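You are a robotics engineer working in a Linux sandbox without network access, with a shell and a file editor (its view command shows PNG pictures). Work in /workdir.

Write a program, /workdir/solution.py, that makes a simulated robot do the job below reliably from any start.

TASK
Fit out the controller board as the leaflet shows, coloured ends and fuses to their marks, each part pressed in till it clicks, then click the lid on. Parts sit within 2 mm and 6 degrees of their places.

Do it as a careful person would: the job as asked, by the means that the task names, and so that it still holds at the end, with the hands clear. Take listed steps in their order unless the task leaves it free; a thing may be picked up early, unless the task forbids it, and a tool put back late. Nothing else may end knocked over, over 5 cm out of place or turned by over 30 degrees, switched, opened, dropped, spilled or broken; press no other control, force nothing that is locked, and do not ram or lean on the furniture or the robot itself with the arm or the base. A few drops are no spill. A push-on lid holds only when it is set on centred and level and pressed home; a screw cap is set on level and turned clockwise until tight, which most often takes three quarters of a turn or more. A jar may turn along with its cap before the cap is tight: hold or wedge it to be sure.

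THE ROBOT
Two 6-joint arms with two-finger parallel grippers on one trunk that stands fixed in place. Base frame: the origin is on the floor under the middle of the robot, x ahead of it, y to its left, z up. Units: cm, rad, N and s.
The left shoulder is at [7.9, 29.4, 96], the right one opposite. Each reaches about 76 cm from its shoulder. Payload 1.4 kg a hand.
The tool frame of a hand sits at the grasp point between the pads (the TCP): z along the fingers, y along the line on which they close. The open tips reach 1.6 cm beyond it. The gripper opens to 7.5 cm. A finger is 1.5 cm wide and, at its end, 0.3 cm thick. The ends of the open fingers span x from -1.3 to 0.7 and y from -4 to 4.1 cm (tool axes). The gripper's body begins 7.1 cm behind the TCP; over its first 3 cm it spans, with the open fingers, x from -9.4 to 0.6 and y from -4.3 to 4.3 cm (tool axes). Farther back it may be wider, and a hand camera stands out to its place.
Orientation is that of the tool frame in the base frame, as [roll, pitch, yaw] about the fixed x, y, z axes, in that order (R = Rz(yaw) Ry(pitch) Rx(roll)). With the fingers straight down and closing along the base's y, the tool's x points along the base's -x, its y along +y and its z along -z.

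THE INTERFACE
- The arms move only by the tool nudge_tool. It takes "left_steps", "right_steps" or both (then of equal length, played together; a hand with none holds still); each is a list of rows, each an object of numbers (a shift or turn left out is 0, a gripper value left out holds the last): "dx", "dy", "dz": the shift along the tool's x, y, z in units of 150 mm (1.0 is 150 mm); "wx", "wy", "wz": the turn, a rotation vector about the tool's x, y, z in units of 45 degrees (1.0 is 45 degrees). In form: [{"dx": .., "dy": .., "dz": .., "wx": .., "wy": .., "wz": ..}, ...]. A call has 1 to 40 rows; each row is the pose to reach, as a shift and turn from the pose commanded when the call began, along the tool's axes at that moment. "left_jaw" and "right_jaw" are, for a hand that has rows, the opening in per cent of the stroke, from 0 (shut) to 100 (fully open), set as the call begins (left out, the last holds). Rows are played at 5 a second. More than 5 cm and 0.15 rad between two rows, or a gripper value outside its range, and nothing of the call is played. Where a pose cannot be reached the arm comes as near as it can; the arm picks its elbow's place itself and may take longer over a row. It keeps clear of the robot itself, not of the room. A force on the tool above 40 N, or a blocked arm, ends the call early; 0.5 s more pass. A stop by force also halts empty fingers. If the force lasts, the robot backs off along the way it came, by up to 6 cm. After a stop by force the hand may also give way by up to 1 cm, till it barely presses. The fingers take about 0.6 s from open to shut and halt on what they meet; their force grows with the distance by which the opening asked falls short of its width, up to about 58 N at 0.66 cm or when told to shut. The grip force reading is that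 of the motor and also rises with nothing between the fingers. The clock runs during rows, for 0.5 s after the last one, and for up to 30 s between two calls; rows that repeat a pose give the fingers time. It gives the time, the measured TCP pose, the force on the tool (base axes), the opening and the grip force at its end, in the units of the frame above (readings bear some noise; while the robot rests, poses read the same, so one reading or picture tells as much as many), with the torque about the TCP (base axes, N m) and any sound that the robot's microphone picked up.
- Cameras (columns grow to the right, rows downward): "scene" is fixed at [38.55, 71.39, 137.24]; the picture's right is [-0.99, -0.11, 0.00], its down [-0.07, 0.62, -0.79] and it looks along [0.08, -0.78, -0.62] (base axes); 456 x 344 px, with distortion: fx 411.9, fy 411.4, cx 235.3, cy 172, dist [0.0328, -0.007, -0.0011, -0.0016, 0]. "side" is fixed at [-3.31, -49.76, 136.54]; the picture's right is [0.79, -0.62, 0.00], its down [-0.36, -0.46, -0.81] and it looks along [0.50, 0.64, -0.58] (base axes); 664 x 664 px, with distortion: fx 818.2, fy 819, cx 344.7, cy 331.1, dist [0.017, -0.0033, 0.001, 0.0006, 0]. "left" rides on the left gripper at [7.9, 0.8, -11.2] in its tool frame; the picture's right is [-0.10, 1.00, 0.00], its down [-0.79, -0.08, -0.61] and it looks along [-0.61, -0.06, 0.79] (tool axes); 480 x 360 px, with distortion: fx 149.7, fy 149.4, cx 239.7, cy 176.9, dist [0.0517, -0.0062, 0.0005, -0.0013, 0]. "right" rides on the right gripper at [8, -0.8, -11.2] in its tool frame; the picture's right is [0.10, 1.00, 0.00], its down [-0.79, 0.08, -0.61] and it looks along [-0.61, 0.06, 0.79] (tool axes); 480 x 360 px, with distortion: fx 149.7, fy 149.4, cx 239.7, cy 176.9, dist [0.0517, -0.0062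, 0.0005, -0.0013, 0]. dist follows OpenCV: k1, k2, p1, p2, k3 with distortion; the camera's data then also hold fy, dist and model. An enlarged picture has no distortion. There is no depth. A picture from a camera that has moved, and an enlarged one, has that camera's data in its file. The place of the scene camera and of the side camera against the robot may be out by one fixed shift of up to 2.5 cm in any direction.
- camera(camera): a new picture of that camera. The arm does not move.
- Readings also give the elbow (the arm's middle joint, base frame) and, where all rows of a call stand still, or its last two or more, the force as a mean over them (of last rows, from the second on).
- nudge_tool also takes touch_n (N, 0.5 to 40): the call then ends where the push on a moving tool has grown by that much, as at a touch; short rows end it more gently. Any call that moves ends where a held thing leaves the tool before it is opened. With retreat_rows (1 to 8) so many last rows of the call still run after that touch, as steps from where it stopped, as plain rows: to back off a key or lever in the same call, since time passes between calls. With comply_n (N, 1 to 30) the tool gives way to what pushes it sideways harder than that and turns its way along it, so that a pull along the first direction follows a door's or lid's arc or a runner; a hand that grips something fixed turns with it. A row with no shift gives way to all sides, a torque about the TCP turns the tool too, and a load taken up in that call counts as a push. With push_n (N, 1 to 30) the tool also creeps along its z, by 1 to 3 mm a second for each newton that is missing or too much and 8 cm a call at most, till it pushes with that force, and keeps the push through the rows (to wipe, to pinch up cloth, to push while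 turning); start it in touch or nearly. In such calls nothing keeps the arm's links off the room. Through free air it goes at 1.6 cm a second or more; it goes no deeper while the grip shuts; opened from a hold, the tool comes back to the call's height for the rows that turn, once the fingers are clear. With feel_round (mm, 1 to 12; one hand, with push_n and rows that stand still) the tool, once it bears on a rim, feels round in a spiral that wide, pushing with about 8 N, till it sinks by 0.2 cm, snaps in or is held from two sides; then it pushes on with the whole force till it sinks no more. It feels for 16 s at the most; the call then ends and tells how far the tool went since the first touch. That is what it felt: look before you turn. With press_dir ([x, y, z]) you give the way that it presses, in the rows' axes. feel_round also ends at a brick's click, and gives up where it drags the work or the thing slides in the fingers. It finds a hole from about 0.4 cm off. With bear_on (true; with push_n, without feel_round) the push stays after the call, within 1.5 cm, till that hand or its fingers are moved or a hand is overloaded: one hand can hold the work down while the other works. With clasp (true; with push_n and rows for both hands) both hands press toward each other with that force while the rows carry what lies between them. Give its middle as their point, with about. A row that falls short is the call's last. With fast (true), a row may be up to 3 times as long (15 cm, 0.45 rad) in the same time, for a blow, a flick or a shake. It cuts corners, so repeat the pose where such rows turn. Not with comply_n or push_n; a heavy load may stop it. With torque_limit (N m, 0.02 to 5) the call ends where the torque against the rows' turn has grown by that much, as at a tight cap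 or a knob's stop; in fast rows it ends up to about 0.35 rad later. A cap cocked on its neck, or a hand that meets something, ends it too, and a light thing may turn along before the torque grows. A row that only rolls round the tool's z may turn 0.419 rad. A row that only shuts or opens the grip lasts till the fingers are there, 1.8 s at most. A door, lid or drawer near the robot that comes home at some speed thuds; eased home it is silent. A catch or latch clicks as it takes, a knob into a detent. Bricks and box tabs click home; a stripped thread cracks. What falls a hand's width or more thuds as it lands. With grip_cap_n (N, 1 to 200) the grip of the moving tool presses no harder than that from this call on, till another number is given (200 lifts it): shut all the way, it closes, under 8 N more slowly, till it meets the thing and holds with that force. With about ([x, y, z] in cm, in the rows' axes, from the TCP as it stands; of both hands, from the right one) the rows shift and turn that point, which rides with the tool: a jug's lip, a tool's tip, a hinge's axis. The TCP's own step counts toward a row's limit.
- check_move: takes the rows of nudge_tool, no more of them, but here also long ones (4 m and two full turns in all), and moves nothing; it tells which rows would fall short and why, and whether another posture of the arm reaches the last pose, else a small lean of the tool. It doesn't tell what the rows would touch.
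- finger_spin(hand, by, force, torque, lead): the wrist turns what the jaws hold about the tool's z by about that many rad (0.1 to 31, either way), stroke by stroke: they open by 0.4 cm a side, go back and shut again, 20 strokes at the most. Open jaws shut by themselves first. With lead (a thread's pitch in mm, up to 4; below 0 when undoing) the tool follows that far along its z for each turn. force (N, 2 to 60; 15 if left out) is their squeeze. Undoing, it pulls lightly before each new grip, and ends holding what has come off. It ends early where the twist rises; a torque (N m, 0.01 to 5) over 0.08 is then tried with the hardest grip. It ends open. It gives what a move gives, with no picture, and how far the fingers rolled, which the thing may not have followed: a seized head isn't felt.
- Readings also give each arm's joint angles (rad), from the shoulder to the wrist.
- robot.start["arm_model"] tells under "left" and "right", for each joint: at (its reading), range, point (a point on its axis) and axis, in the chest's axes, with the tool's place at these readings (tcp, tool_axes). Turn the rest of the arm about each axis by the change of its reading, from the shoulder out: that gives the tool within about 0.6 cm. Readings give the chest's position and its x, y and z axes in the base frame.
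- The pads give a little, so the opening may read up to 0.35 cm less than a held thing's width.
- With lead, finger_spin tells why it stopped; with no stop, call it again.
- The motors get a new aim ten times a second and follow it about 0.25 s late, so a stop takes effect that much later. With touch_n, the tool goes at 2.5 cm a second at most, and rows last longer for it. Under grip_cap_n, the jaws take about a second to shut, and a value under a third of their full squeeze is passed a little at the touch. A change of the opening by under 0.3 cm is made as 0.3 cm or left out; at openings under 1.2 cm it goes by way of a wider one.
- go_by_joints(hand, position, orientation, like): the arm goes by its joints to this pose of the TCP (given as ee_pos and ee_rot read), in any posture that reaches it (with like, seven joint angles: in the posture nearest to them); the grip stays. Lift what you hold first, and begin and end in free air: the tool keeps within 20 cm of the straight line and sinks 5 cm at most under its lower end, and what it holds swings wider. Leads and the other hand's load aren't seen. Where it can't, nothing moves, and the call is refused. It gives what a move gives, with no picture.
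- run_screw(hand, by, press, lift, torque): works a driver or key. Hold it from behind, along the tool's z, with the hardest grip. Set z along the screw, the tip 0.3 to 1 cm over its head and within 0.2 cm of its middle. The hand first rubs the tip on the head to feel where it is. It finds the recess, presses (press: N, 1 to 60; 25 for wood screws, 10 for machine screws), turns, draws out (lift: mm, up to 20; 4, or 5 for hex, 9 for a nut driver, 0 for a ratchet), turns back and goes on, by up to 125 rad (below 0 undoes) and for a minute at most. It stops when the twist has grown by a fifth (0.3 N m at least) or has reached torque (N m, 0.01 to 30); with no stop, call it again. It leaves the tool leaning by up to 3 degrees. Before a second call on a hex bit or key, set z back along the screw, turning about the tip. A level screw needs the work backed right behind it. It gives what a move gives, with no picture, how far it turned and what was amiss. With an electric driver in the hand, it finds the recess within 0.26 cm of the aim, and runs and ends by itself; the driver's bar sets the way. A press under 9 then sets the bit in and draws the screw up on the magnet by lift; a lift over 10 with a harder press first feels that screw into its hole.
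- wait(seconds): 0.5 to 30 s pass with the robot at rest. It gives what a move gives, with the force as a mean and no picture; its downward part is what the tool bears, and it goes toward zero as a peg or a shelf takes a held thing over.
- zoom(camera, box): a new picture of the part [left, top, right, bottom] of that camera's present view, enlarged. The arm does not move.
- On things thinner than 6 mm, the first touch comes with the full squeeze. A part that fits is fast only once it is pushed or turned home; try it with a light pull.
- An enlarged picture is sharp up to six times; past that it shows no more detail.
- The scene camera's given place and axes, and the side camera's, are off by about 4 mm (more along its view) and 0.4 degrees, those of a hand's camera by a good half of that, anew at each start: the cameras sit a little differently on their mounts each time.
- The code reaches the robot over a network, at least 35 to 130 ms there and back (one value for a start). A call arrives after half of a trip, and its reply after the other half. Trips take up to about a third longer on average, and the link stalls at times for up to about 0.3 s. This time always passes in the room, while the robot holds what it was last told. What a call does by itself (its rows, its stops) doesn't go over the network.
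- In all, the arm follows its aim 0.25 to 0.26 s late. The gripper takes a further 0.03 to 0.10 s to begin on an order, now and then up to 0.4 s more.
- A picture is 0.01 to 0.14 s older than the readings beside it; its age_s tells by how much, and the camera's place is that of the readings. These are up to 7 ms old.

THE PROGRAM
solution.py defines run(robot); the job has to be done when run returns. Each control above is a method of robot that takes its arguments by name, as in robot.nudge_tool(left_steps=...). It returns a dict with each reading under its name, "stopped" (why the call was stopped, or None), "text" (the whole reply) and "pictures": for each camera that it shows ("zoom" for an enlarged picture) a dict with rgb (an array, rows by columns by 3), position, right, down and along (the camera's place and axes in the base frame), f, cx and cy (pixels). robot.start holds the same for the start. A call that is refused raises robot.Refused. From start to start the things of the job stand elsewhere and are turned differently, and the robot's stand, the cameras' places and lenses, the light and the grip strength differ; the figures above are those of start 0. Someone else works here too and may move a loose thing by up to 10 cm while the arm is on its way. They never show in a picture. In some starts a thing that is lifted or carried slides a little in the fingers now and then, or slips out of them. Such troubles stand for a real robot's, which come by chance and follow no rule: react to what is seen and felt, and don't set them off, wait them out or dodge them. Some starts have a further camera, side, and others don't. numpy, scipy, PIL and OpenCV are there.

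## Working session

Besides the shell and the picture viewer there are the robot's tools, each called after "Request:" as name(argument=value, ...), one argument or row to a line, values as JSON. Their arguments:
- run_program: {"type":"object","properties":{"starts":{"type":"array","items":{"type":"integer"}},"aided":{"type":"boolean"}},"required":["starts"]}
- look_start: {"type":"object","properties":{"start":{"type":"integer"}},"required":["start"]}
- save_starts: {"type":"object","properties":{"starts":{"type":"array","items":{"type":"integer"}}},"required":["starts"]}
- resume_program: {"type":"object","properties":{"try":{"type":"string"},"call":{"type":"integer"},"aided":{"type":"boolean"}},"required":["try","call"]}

Start 0 reads:
time: 0.0
left_ee_pos: [33.83, 20.4, 98.65]
left_ee_rot: [-3.133, 0.005, 3.133]
left_wrist_force: [-0.7, 0.7, 0.3]
left_torque: [0.0, -0.02, 0.02]
left_grip_width: 7.5
left_gripper_force: 0.0
left_joint angles: [0.288, 0.241, 0.0, 1.529, 1.367, 1.564, 0.279]
left_elbow: [14.01, 27.59, 121.6]
right_ee_pos: [25.78, -9.03, 100.86]
right_ee_rot: [3.133, 0.002, -3.131]
right_wrist_force: [-0.7, -0.9, -0.2]
right_torque: [0.03, 0.0, -0.02]
right_grip_width: 7.5
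right_gripper_force: 0.1
right_joint angles: [0.712, 0.183, 0.0, 1.511, 1.44, 1.564, 0.702]
right_elbow: [11.18, -25.51, 122.0]
chest position: [0.01, -0.01, 96.0]
chest axes: [[1.0, 0.0, 0.0], [0.0, 1.0, 0.0], [0.0, 0.0, 1.0]]
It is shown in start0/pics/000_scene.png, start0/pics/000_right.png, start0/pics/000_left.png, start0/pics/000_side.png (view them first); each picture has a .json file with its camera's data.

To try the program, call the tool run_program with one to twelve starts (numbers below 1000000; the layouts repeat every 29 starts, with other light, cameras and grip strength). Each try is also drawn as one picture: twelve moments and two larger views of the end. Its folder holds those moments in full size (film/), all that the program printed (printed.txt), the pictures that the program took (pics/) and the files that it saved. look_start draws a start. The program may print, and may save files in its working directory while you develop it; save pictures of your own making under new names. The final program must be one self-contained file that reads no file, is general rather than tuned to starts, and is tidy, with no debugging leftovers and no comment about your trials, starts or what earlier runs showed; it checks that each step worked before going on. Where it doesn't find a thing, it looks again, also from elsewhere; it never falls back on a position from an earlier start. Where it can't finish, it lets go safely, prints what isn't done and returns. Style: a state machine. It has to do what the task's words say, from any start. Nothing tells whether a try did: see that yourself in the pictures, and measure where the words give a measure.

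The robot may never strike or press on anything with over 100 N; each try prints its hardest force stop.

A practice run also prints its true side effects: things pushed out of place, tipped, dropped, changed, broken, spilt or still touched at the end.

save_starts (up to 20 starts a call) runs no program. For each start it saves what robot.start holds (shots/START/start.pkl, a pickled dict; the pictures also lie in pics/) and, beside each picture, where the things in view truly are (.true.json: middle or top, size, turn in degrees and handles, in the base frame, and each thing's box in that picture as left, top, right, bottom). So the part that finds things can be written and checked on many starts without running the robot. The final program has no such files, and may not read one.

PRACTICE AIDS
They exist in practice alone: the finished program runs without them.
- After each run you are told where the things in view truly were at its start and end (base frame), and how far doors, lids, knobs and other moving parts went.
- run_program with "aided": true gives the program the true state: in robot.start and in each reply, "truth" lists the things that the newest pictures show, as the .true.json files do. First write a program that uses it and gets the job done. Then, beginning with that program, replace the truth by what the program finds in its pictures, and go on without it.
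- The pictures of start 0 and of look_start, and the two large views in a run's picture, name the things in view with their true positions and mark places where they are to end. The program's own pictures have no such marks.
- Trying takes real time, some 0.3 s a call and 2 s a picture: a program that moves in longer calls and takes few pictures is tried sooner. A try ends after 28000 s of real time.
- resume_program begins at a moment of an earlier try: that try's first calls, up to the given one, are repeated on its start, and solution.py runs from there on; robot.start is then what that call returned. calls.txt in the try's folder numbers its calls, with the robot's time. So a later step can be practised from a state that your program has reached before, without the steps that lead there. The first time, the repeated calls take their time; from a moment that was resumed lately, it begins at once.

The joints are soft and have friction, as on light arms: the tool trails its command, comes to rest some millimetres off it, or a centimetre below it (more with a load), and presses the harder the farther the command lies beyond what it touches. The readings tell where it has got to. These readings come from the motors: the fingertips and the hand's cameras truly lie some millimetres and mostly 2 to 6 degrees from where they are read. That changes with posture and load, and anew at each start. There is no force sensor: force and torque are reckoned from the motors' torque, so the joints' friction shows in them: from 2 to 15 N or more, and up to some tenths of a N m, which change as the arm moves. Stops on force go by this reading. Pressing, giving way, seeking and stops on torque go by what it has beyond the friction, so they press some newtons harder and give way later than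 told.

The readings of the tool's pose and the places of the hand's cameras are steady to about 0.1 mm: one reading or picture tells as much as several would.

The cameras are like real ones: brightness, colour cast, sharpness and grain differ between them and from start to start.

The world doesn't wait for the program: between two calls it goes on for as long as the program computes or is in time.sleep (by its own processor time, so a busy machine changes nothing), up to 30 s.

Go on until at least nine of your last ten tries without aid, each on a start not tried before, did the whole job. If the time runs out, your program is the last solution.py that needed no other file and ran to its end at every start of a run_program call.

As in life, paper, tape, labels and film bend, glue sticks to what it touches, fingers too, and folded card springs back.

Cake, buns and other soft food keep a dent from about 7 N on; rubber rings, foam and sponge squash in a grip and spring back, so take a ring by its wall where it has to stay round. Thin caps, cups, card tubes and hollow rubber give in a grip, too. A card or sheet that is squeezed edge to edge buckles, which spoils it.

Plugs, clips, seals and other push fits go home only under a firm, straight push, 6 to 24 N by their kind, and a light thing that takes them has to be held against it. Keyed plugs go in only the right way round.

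```bash
cd /workdir; ls -laR . | head -50; cat start0/pics/*.json; nproc; free -g; python3 -c "import cv2, scipy, numpy; print(cv2.__version__, scipy.__version__, numpy.__version__)"
```

```text
.:
total 16
drwxr-xr-x  4 agent agent 4096 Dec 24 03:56 .
drwxr-xr-x 22 root  root  4096 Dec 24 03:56 ..
drwxr-xr-x  2 agent agent 4096 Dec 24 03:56 pics
drwxr-xr-x  3 agent agent 4096 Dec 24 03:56 start0

./pics:
total 8
drwxr-xr-x 2 agent agent 4096 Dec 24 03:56 .
drwxr-xr-x 4 agent agent 4096 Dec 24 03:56 ..

./start0:
total 12
drwxr-xr-x 3 agent agent 4096 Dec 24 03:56 .
drwxr-xr-x 4 agent agent 4096 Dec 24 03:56 ..
drwxr-xr-x 2 agent agent 4096 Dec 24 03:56 pics

./start0/pics:
total 1392
drwxr-xr-x 2 agent agent   4096 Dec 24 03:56 .
drwxr-xr-x 3 agent agent   4096 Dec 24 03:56 ..
-rw-r--r-- 1 agent agent    277 Jan  1  1970 000_left.json
-rw-r--r-- 1 agent agent 265131 Jan  1  1970 000_left.png
-rw-r--r-- 1 agent agent    276 Jan  1  1970 000_right.json
-rw-r--r-- 1 agent agent 229870 Jan  1  1970 000_right.png
-rw-r--r-- 1 agent agent    275 Jan  1  1970 000_scene.json
-rw-r--r-- 1 agent agent 221879 Jan  1  1970 000_scene.png
-rw-r--r-- 1 agent agent    270 Jan  1  1970 000_side.json
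-rw-r--r-- 1 agent agent 672718 Jan  1  1970 000_side.png
{"position": [25.89, 21.45, 109.82], "right": [0.1055, 0.9944, -0.0059], "down": [0.7827, -0.0794, 0.6173], "along": [0.6134, -0.0698, -0.7867], "f": 149.7, "cx": 239.7, "cy": 176.9, "fy": 149.4, "dist": [0.0517, -0.0062, 0.0005, -0.0013, 0], "model": "radial", "age_s": 0.032}{"position": [17.94, -10.03, 111.99], "right": [-0.1074, 0.9942, 0.0107], "down": [0.7844, 0.0782, 0.6154], "along": [0.6108, 0.0745, -0.7882], "f": 149.7, "cx": 239.7, "cy": 176.9, "fy": 149.4, "dist": [0.0517, -0.0062, 0.0005, -0.0013, 0], "model": "radial", "age_s": 0.023}{"position": [38.55, 71.39, 137.24], "right": [-0.9944, -0.1058, 0.0], "down": [-0.0654, 0.6153, -0.7856], "along": [0.0831, -0.7812, -0.6188], "f": 411.9, "cx": 235.3, "cy": 172.0, "fy": 411.4, "dist": [0.0328, -0.007, -0.0011, -0.0016, 0], "model": "radial", "age_s": 0.09}{"position": [-3.31, -49.76, 136.54], "right": [0.7856, -0.6188, 0.0], "down": [-0.3589, -0.4557, -0.8146], "along": [0.504, 0.6399, -0.58], "f": 818.2, "cx": 344.7, "cy": 331.1, "fy": 819.0, "dist": [0.017, -0.0033, 0.001, 0.0006, 0], "model": "radial", "age_s": 0.069}2
               total        used        free      shared  buff/cache   available
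Mem:               3           0           3           0           0           3
Swap:              0           0           0
4.12.0 1.16.1 2.3.5
```

View /workdir/start0/pics/000_scene.png

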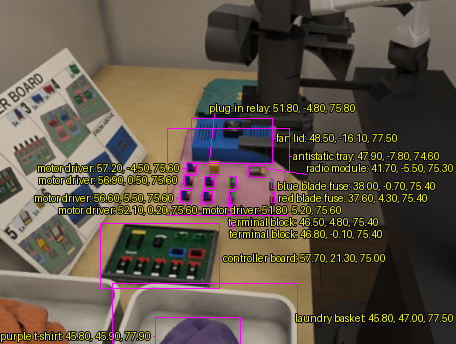

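View /workdir/start0/pics/000_right.png

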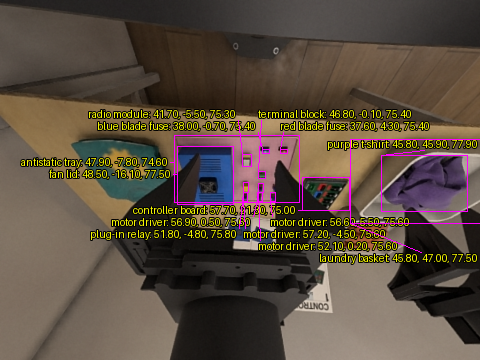

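View /workdir/start0/pics/000_left.png

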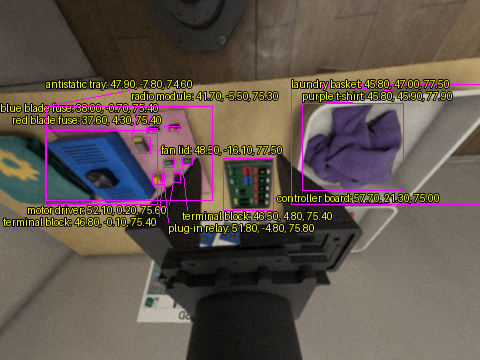

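View /workdir/start0/pics/000_side.png

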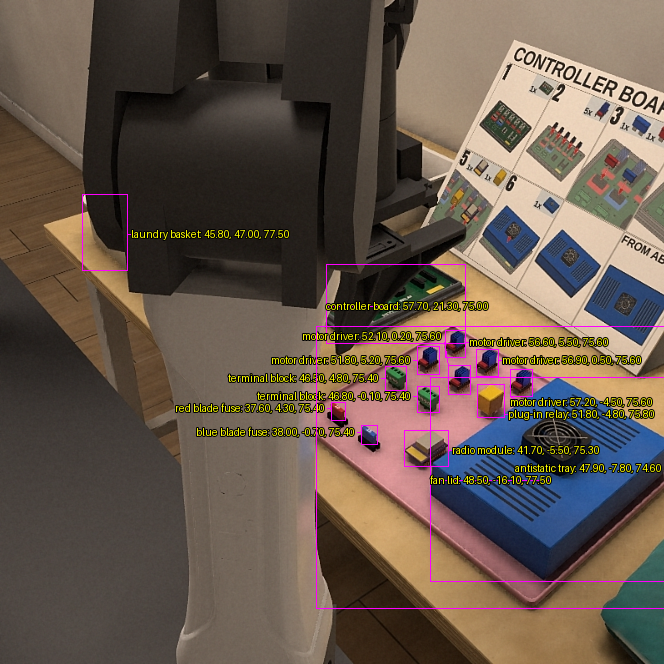

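Request:
save_starts(
  starts=[0,1,2,3,4,5,6,7,8,9,10,11,12,13,14,15,16,17,18,19],
)

```text
shots/0: start.pkl, pics/000_scene.true.json, pics/000_right.true.json, pics/000_left.true.json, pics/000_side.true.json
shots/1: start.pkl, pics/000_scene.true.json, pics/000_right.true.json, pics/000_left.true.json, pics/000_side.true.json
shots/2: start.pkl, pics/000_scene.true.json, pics/000_right.true.json, pics/000_left.true.json, pics/000_side.true.json
shots/3: start.pkl, pics/000_scene.true.json, pics/000_right.true.json, pics/000_left.true.json, pics/000_side.true.json
shots/4: start.pkl, pics/000_scene.true.json, pics/000_right.true.json, pics/000_left.true.json, pics/000_side.true.json
shots/5: start.pkl, pics/000_scene.true.json, pics/000_right.true.json, pics/000_left.true.json, pics/000_side.true.json
shots/6: start.pkl, pics/000_scene.true.json, pics/000_right.true.json, pics/000_left.true.json, pics/000_side.true.json
shots/7: start.pkl, pics/000_scene.true.json, pics/000_right.true.json, pics/000_left.true.json, pics/000_side.true.json
shots/8: start.pkl, pics/000_scene.true.json, pics/000_right.true.json, pics/000_left.true.json, pics/000_side.true.json
shots/9: start.pkl, pics/000_scene.true.json, pics/000_right.true.json, pics/000_left.true.json, pics/000_side.true.json
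shots/10: start.pkl, pics/000_scene.true.json, pics/000_right.true.json, pics/000_left.true.json, pics/000_side.true.json
shots/11: start.pkl, pics/000_scene.true.json, pics/000_right.true.json, pics/000_left.true.json, pics/000_side.true.json
shots/12: start.pkl, pics/000_scene.true.json, pics/000_right.true.json, pics/000_left.true.json, pics/000_side.true.json
shots/13: start.pkl, pics/000_scene.true.json, pics/000_right.true.json, pics/000_left.true.json, pics/000_side.true.json
shots/14: start.pkl, pics/000_scene.true.json, pics/000_right.true.json, pics/000_left.true.json, pics/000_side.true.json
shots/15: start.pkl, pics/000_scene.true.json, pics/000_right.true.json, pics/000_left.true.json, pics/000_side.true.json
shots/16: start.pkl, pics/000_scene.true.json, pics/000_right.true.json, pics/000_left.true.json, pics/000_side.true.json
shots/17: start.pkl, pics/000_scene.true.json, pics/000_right.true.json, pics/000_left.true.json, pics/000_side.true.json
shots/18: start.pkl, pics/000_scene.true.json, pics/000_right.true.json, pics/000_left.true.json, pics/000_side.true.json
shots/19: start.pkl, pics/000_scene.true.json, pics/000_right.true.json, pics/000_left.true.json, pics/000_side.true.json
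```

Request:
save_starts(
  starts=[20,21,22,23,24,25,26,27,28],
)

```text
shots/20: start.pkl, pics/000_scene.true.json, pics/000_right.true.json, pics/000_left.true.json, pics/000_side.true.json
shots/21: start.pkl, pics/000_scene.true.json, pics/000_right.true.json, pics/000_left.true.json, pics/000_side.true.json
shots/22: start.pkl, pics/000_scene.true.json, pics/000_right.true.json, pics/000_left.true.json, pics/000_side.true.json
shots/23: start.pkl, pics/000_scene.true.json, pics/000_right.true.json, pics/000_left.true.json, pics/000_side.true.json
shots/24: start.pkl, pics/000_scene.true.json, pics/000_right.true.json, pics/000_left.true.json, pics/000_side.true.json
shots/25: start.pkl, pics/000_scene.true.json, pics/000_right.true.json, pics/000_left.true.json, pics/000_side.true.json
shots/26: start.pkl, pics/000_scene.true.json, pics/000_right.true.json, pics/000_left.true.json, pics/000_side.true.json
shots/27: start.pkl, pics/000_scene.true.json, pics/000_right.true.json, pics/000_left.true.json, pics/000_side.true.json
shots/28: start.pkl, pics/000_scene.true.json, pics/000_right.true.json, pics/000_left.true.json, pics/000_side.true.json
```

```bash
cd /workdir; ls shots/0 shots/0/pics; cat shots/0/pics/000_side.true.json; echo; python3 -c "
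import pickle
d=pickle.load(open('shots/0/start.pkl','rb'))
for k,v in d.items():
    if k=='pictures':
        for c,p in v.items(): print(c,{a:(b if a!='rgb' else b.shape) for a,b in p.items()})
    else: print(k,v)
"
```

```text
shots/0:
pics
start.pkl

shots/0/pics:
000_left.json
000_left.png
000_left.true.json
000_right.json
000_right.png
000_right.true.json
000_scene.json
000_scene.png
000_scene.true.json
000_side.json
000_side.png
000_side.true.json
{"time_s": 0.0, "things": [{"name": "controller board", "centre": [57.7, 21.3, 75.0], "size": [19.8, 13.8, 1.9], "yaw": 0.0, "tilt": 0, "foot_top_z": [74.0, 75.9], "box": [326, 264, 465, 343]}, {"name": "motor driver", "centre": [56.6, 5.5, 75.6], "size": [1.5, 2.0, 2.4], "yaw": -86.0, "tilt": 0, "foot_top_z": [74.4, 76.8], "box": [445, 330, 465, 357]}, {"name": "motor driver", "centre": [56.9, 0.5, 75.6], "size": [1.5, 2.0, 2.4], "yaw": -86.0, "tilt": 0, "foot_top_z": [74.4, 76.8], "box": [476, 349, 498, 376]}, {"name": "motor driver", "centre": [57.2, -4.5, 75.6], "size": [1.5, 2.0, 2.4], "yaw": -86.0, "tilt": 0, "foot_top_z": [74.4, 76.8], "box": [510, 369, 532, 396]}, {"name": "motor driver", "centre": [51.8, 5.2, 75.6], "size": [1.5, 2.0, 2.4], "yaw": -86.0, "tilt": 0, "foot_top_z": [74.4, 76.8], "box": [417, 346, 439, 374]}, {"name": "motor driver", "centre": [52.1, 0.2, 75.6], "size": [1.5, 2.0, 2.4], "yaw": -86.0, "tilt": 0, "foot_top_z": [74.4, 76.8], "box": [448, 365, 470, 394]}, {"name": "red blade fuse", "centre": [37.6, 4.3, 75.4], "size": [1.9, 0.5, 1.9], "yaw": -86.0, "tilt": 0, "foot_top_z": [74.5, 76.4], "box": [331, 402, 345, 420]}, {"name": "blue blade fuse", "centre": [38.0, -0.7, 75.4], "size": [1.9, 0.5, 1.9], "yaw": -86.0, "tilt": 0, "foot_top_z": [74.5, 76.4], "box": [361, 425, 377, 444]}, {"name":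 "terminal block", "centre": [46.5, 4.8, 75.4], "size": [2.1, 1.4, 2.1], "yaw": -86.0, "tilt": 0, "foot_top_z": [74.4, 76.5], "box": [385, 366, 406, 390]}, {"name": "terminal block", "centre": [46.8, -0.1, 75.4], "size": [2.1, 1.4, 2.1], "yaw": -86.0, "tilt": 0, "foot_top_z": [74.4, 76.5], "box": [417, 386, 439, 412]}, {"name": "plug-in relay", "centre": [51.8, -4.8, 75.8], "size": [1.8, 2.3, 2.8], "yaw": -86.0, "tilt": 0, "foot_top_z": [74.4, 77.2], "box": [477, 384, 504, 417]}, {"name": "radio module", "centre": [41.7, -5.5, 75.3], "size": [2.6, 4.0, 1.8], "yaw": -86.0, "tilt": 0, "foot_top_z": [74.4, 76.2], "box": [404, 430, 448, 466]}, {"name": "fan lid", "centre": [48.5, -16.1, 77.5], "size": [19.7, 13.7, 6.3], "yaw": 4.0, "tilt": 0, "foot_top_z": [74.4, 80.7], "box": [430, 377, 673, 581]}, {"name": "antistatic tray", "centre": [47.9, -7.8, 74.6], "size": [32.5, 26.0, 1.1], "yaw": -86.0, "tilt": 0, "foot_top_z": [74.0, 75.1], "box": [316, 326, 688, 608]}, {"name": "purple t-shirt", "centre": [45.8, 45.9, 77.9], "corners": [[41.1, 53.9, 75.9], [34.0, 45.0, 75.5], [46.4, 35.0, 74.6], [53.7, 51.1, 78.9]], "top_z": 83.8, "own_corners": [[49.0, 50.0, 74.5], [46.5, 45.1, 74.5], [34.6, 44.8, 74.5], [41.9, 48.4, 74.5]], "lies_open": 0.16, "neck": [43.4, 46.7, 81.3]}, {"name": "laundry basket", "centre": [45.8, 47.0, 77.5], "size": [28.0, 24.5, 7.0], "yaw": -90.0, "tilt": 0, "foot_top_z": [74.0, 81.0], "box": [82, 194, 127, 270]}]}
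stopped None
text time: 0.0
left_ee_pos: [33.83, 20.4, 98.65]
left_ee_rot: [-3.133, 0.005, 3.133]
left_wrist_force: [-0.7, 0.7, 0.3]
left_torque: [0.0, -0.02, 0.02]
left_grip_width: 7.5
left_gripper_force: 0.0
left_joint angles: [0.288, 0.241, 0.0, 1.529, 1.367, 1.564, 0.279]
left_elbow: [14.01, 27.59, 121.6]
right_ee_pos: [25.78, -9.03, 100.86]
right_ee_rot: [3.133, 0.002, -3.131]
right_wrist_force: [-0.7, -0.9, -0.2]
right_torque: [0.03, 0.0, -0.02]
right_grip_width: 7.5
right_gripper_force: 0.1
right_joint angles: [0.712, 0.183, 0.0, 1.511, 1.44, 1.564, 0.702]
right_elbow: [11.18, -25.51, 122.0]
chest position: [0.01, -0.01, 96.0]
chest axes: [[1.0, 0.0, 0.0], [0.0, 1.0, 0.0], [0.0, 0.0, 1.0]]
time 0.0
left_ee_pos [33.83, 20.4, 98.65]
left_ee_rot [-3.133, 0.005, 3.133]
left_wrist_force [-0.7, 0.7, 0.3]
left_torque [0.0, -0.02, 0.02]
left_grip_width 7.5
left_gripper_force 0.0
left_joint angles [0.288, 0.241, 0.0, 1.529, 1.367, 1.564, 0.279]
left_elbow [14.01, 27.59, 121.6]
right_ee_pos [25.78, -9.03, 100.86]
right_ee_rot [3.133, 0.002, -3.131]
right_wrist_force [-0.7, -0.9, -0.2]
right_torque [0.03, 0.0, -0.02]
right_grip_width 7.5
right_gripper_force 0.1
right_joint angles [0.712, 0.183, 0.0, 1.511, 1.44, 1.564, 0.702]
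right_elbow [11.18, -25.51, 122.0]
chest position [0.01, -0.01, 96.0]
chest axes [[1.0, 0.0, 0.0], [0.0, 1.0, 0.0], [0.0, 0.0, 1.0]]
scene {'position': array([ 38.55,  71.39, 137.24]), 'right': array([-0.9944, -0.1058,  0.    ]), 'down': array([-0.0654,  0.6153, -0.7856]), 'along': array([ 0.0831, -0.7812, -0.6188]), 'f': 411.9, 'cx': 235.3, 'cy': 172.0, 'fy': 411.4, 'dist': array([ 0.0328, -0.007 , -0.0011, -0.0016,  0.    ]), 'model': 'radial', 'age_s': 0.09, 'rgb': (344, 456, 3)}
right {'position': array([ 17.94, -10.03, 111.99]), 'right': array([-0.1074,  0.9942,  0.0107]), 'down': array([0.7844, 0.0782, 0.6154]), 'along': array([ 0.6108,  0.0745, -0.7882]), 'f': 149.7, 'cx': 239.7, 'cy': 176.9, 'fy': 149.4, 'dist': array([ 0.0517, -0.0062,  0.0005, -0.0013,  0.    ]), 'model': 'radial', 'age_s': 0.023, 'rgb': (360, 480, 3)}
left {'position': array([ 25.89,  21.45, 109.82]), 'right': array([ 0.1055,  0.9944, -0.0059]), 'down': array([ 0.7827, -0.0794,  0.6173]), 'along': array([ 0.6134, -0.0698, -0.7867]), 'f': 149.7, 'cx': 239.7, 'cy': 176.9, 'fy': 149.4, 'dist': array([ 0.0517, -0.0062,  0.0005, -0.0013,  0.    ]), 'model': 'radial', 'age_s': 0.032, 'rgb': (360, 480, 3)}
side {'position': array([ -3.31, -49.76, 136.54]), 'right': array([ 0.7856, -0.6188,  0.    ]), 'down': array([-0.3589, -0.4557, -0.8146]), 'along': array([ 0.504 ,  0.6399, -0.58  ]), 'f': 818.2, 'cx': 344.7, 'cy': 331.1, 'fy': 819.0, 'dist': array([ 0.017 , -0.0033,  0.001 ,  0.0006,  0.    ]), 'model': 'radial', 'age_s': 0.069, 'rgb': (664, 664, 3)}
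arm_model {'left': {'at': [0.28711, 0.24068, 0.0, 1.52821, 1.36624, 1.56416, 0.27925], 'range': [[-2.58309, 3.01942], [-1.53589, 2.05949], [0.0, 0.0], [0.03491, 3.05433], [-1.53589, 1.53589], [0.03491, 3.10669], [-2.05949, 2.05949]], 'point': [[6.0, 30.0, -4.09], [7.92, 29.43, 0.0], [7.92, 29.43, 0.0], [13.95, 27.65, 25.64], [38.12, 20.51, 26.7], [41.96, 19.38, 19.33], [38.18, 20.47, 15.77]], 'axis': [[0.0, 0.0, -1.0], [0.2832, 0.9591, 0.0], [0.0, 0.0, 0.0], [0.2832, 0.9591, 0.0], [0.2832, 0.9591, 0.0], [0.959, -0.2832, 0.0066], [-0.0044, 0.0082, 1.0]], 'slides': [False, False, False, False, False, False, False], 'tcp': [33.84, 20.4, 2.65], 'tool_axes': [[-1.0, 0.0079, -0.0045], [0.0079, 0.9999, -0.0082], [0.0044, -0.0082, -1.0]]}, 'right': {'at': [0.71244, 0.18326, 0.0, 1.51093, 1.44042, 1.56469, 0.70232], 'range': [[-2.58309, 3.01942], [-1.53589, 2.05949], [0.0, 0.0], [0.03491, 3.05433], [-1.53589, 1.53589], [0.03491, 3.10669], [-2.05949, 2.05949]], 'point': [[6.0, -30.0, -4.09], [7.51, -28.69, 0.0], [7.51, -28.69, 0.0], [11.15, -25.55, 25.96], [30.11, -9.17, 28.9], [33.14, -6.56, 21.53], [30.16, -9.11, 17.97]], 'axis': [[0.0, 0.0, 1.0], [-0.6537, 0.7568, 0.0], [0.0, 0.0, 0.0], [-0.6537, 0.7568, 0.0], [-0.6537, 0.7568, 0.0], [-0.7568, -0.6536, -0.0072], [0.0014, 0.0094, -1.0]], 'slides': [False, False, False, False, False, False, False], 'tcp': [25.78, -9.03, 4.86], 'tool_axes': [[-1.0, -0.0101, -0.0015], [-0.0101, 0.9999, 0.0093], [0.0014, 0.0094, -1.0]]}}
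```

```bash
cd /workdir; mkdir -p v; python3 -c "
from PIL import Image
for cam,n,s in (('side',12,500),('scene',12,500)):
    W=Image.new('RGB',(s*4,s*3))
    for i in range(n):
        im=Image.open(f'shots/{i}/pics/000_{cam}.png'); print(cam,i,im.size)
        im.thumbnail((s,s)); W.paste(im,((i%4)*s,(i//4)*s))
    W.save(f'v/m_{cam}.png')
"
```

```text
side 0 (664, 664)
side 1 (664, 664)
side 2 (664, 664)
side 3 (664, 664)
side 4 (664, 664)
side 5 (664, 664)
side 6 (664, 664)
side 7 (664, 664)
side 8 (664, 664)
side 9 (664, 664)
side 10 (664, 664)
side 11 (664, 664)
scene 0 (456, 344)
scene 1 (456, 344)
scene 2 (456, 344)
scene 3 (456, 344)
scene 4 (456, 344)
scene 5 (456, 344)
scene 6 (456, 344)
scene 7 (456, 344)
scene 8 (456, 344)
scene 9 (456, 344)
scene 10 (456, 344)
scene 11 (456, 344)
```

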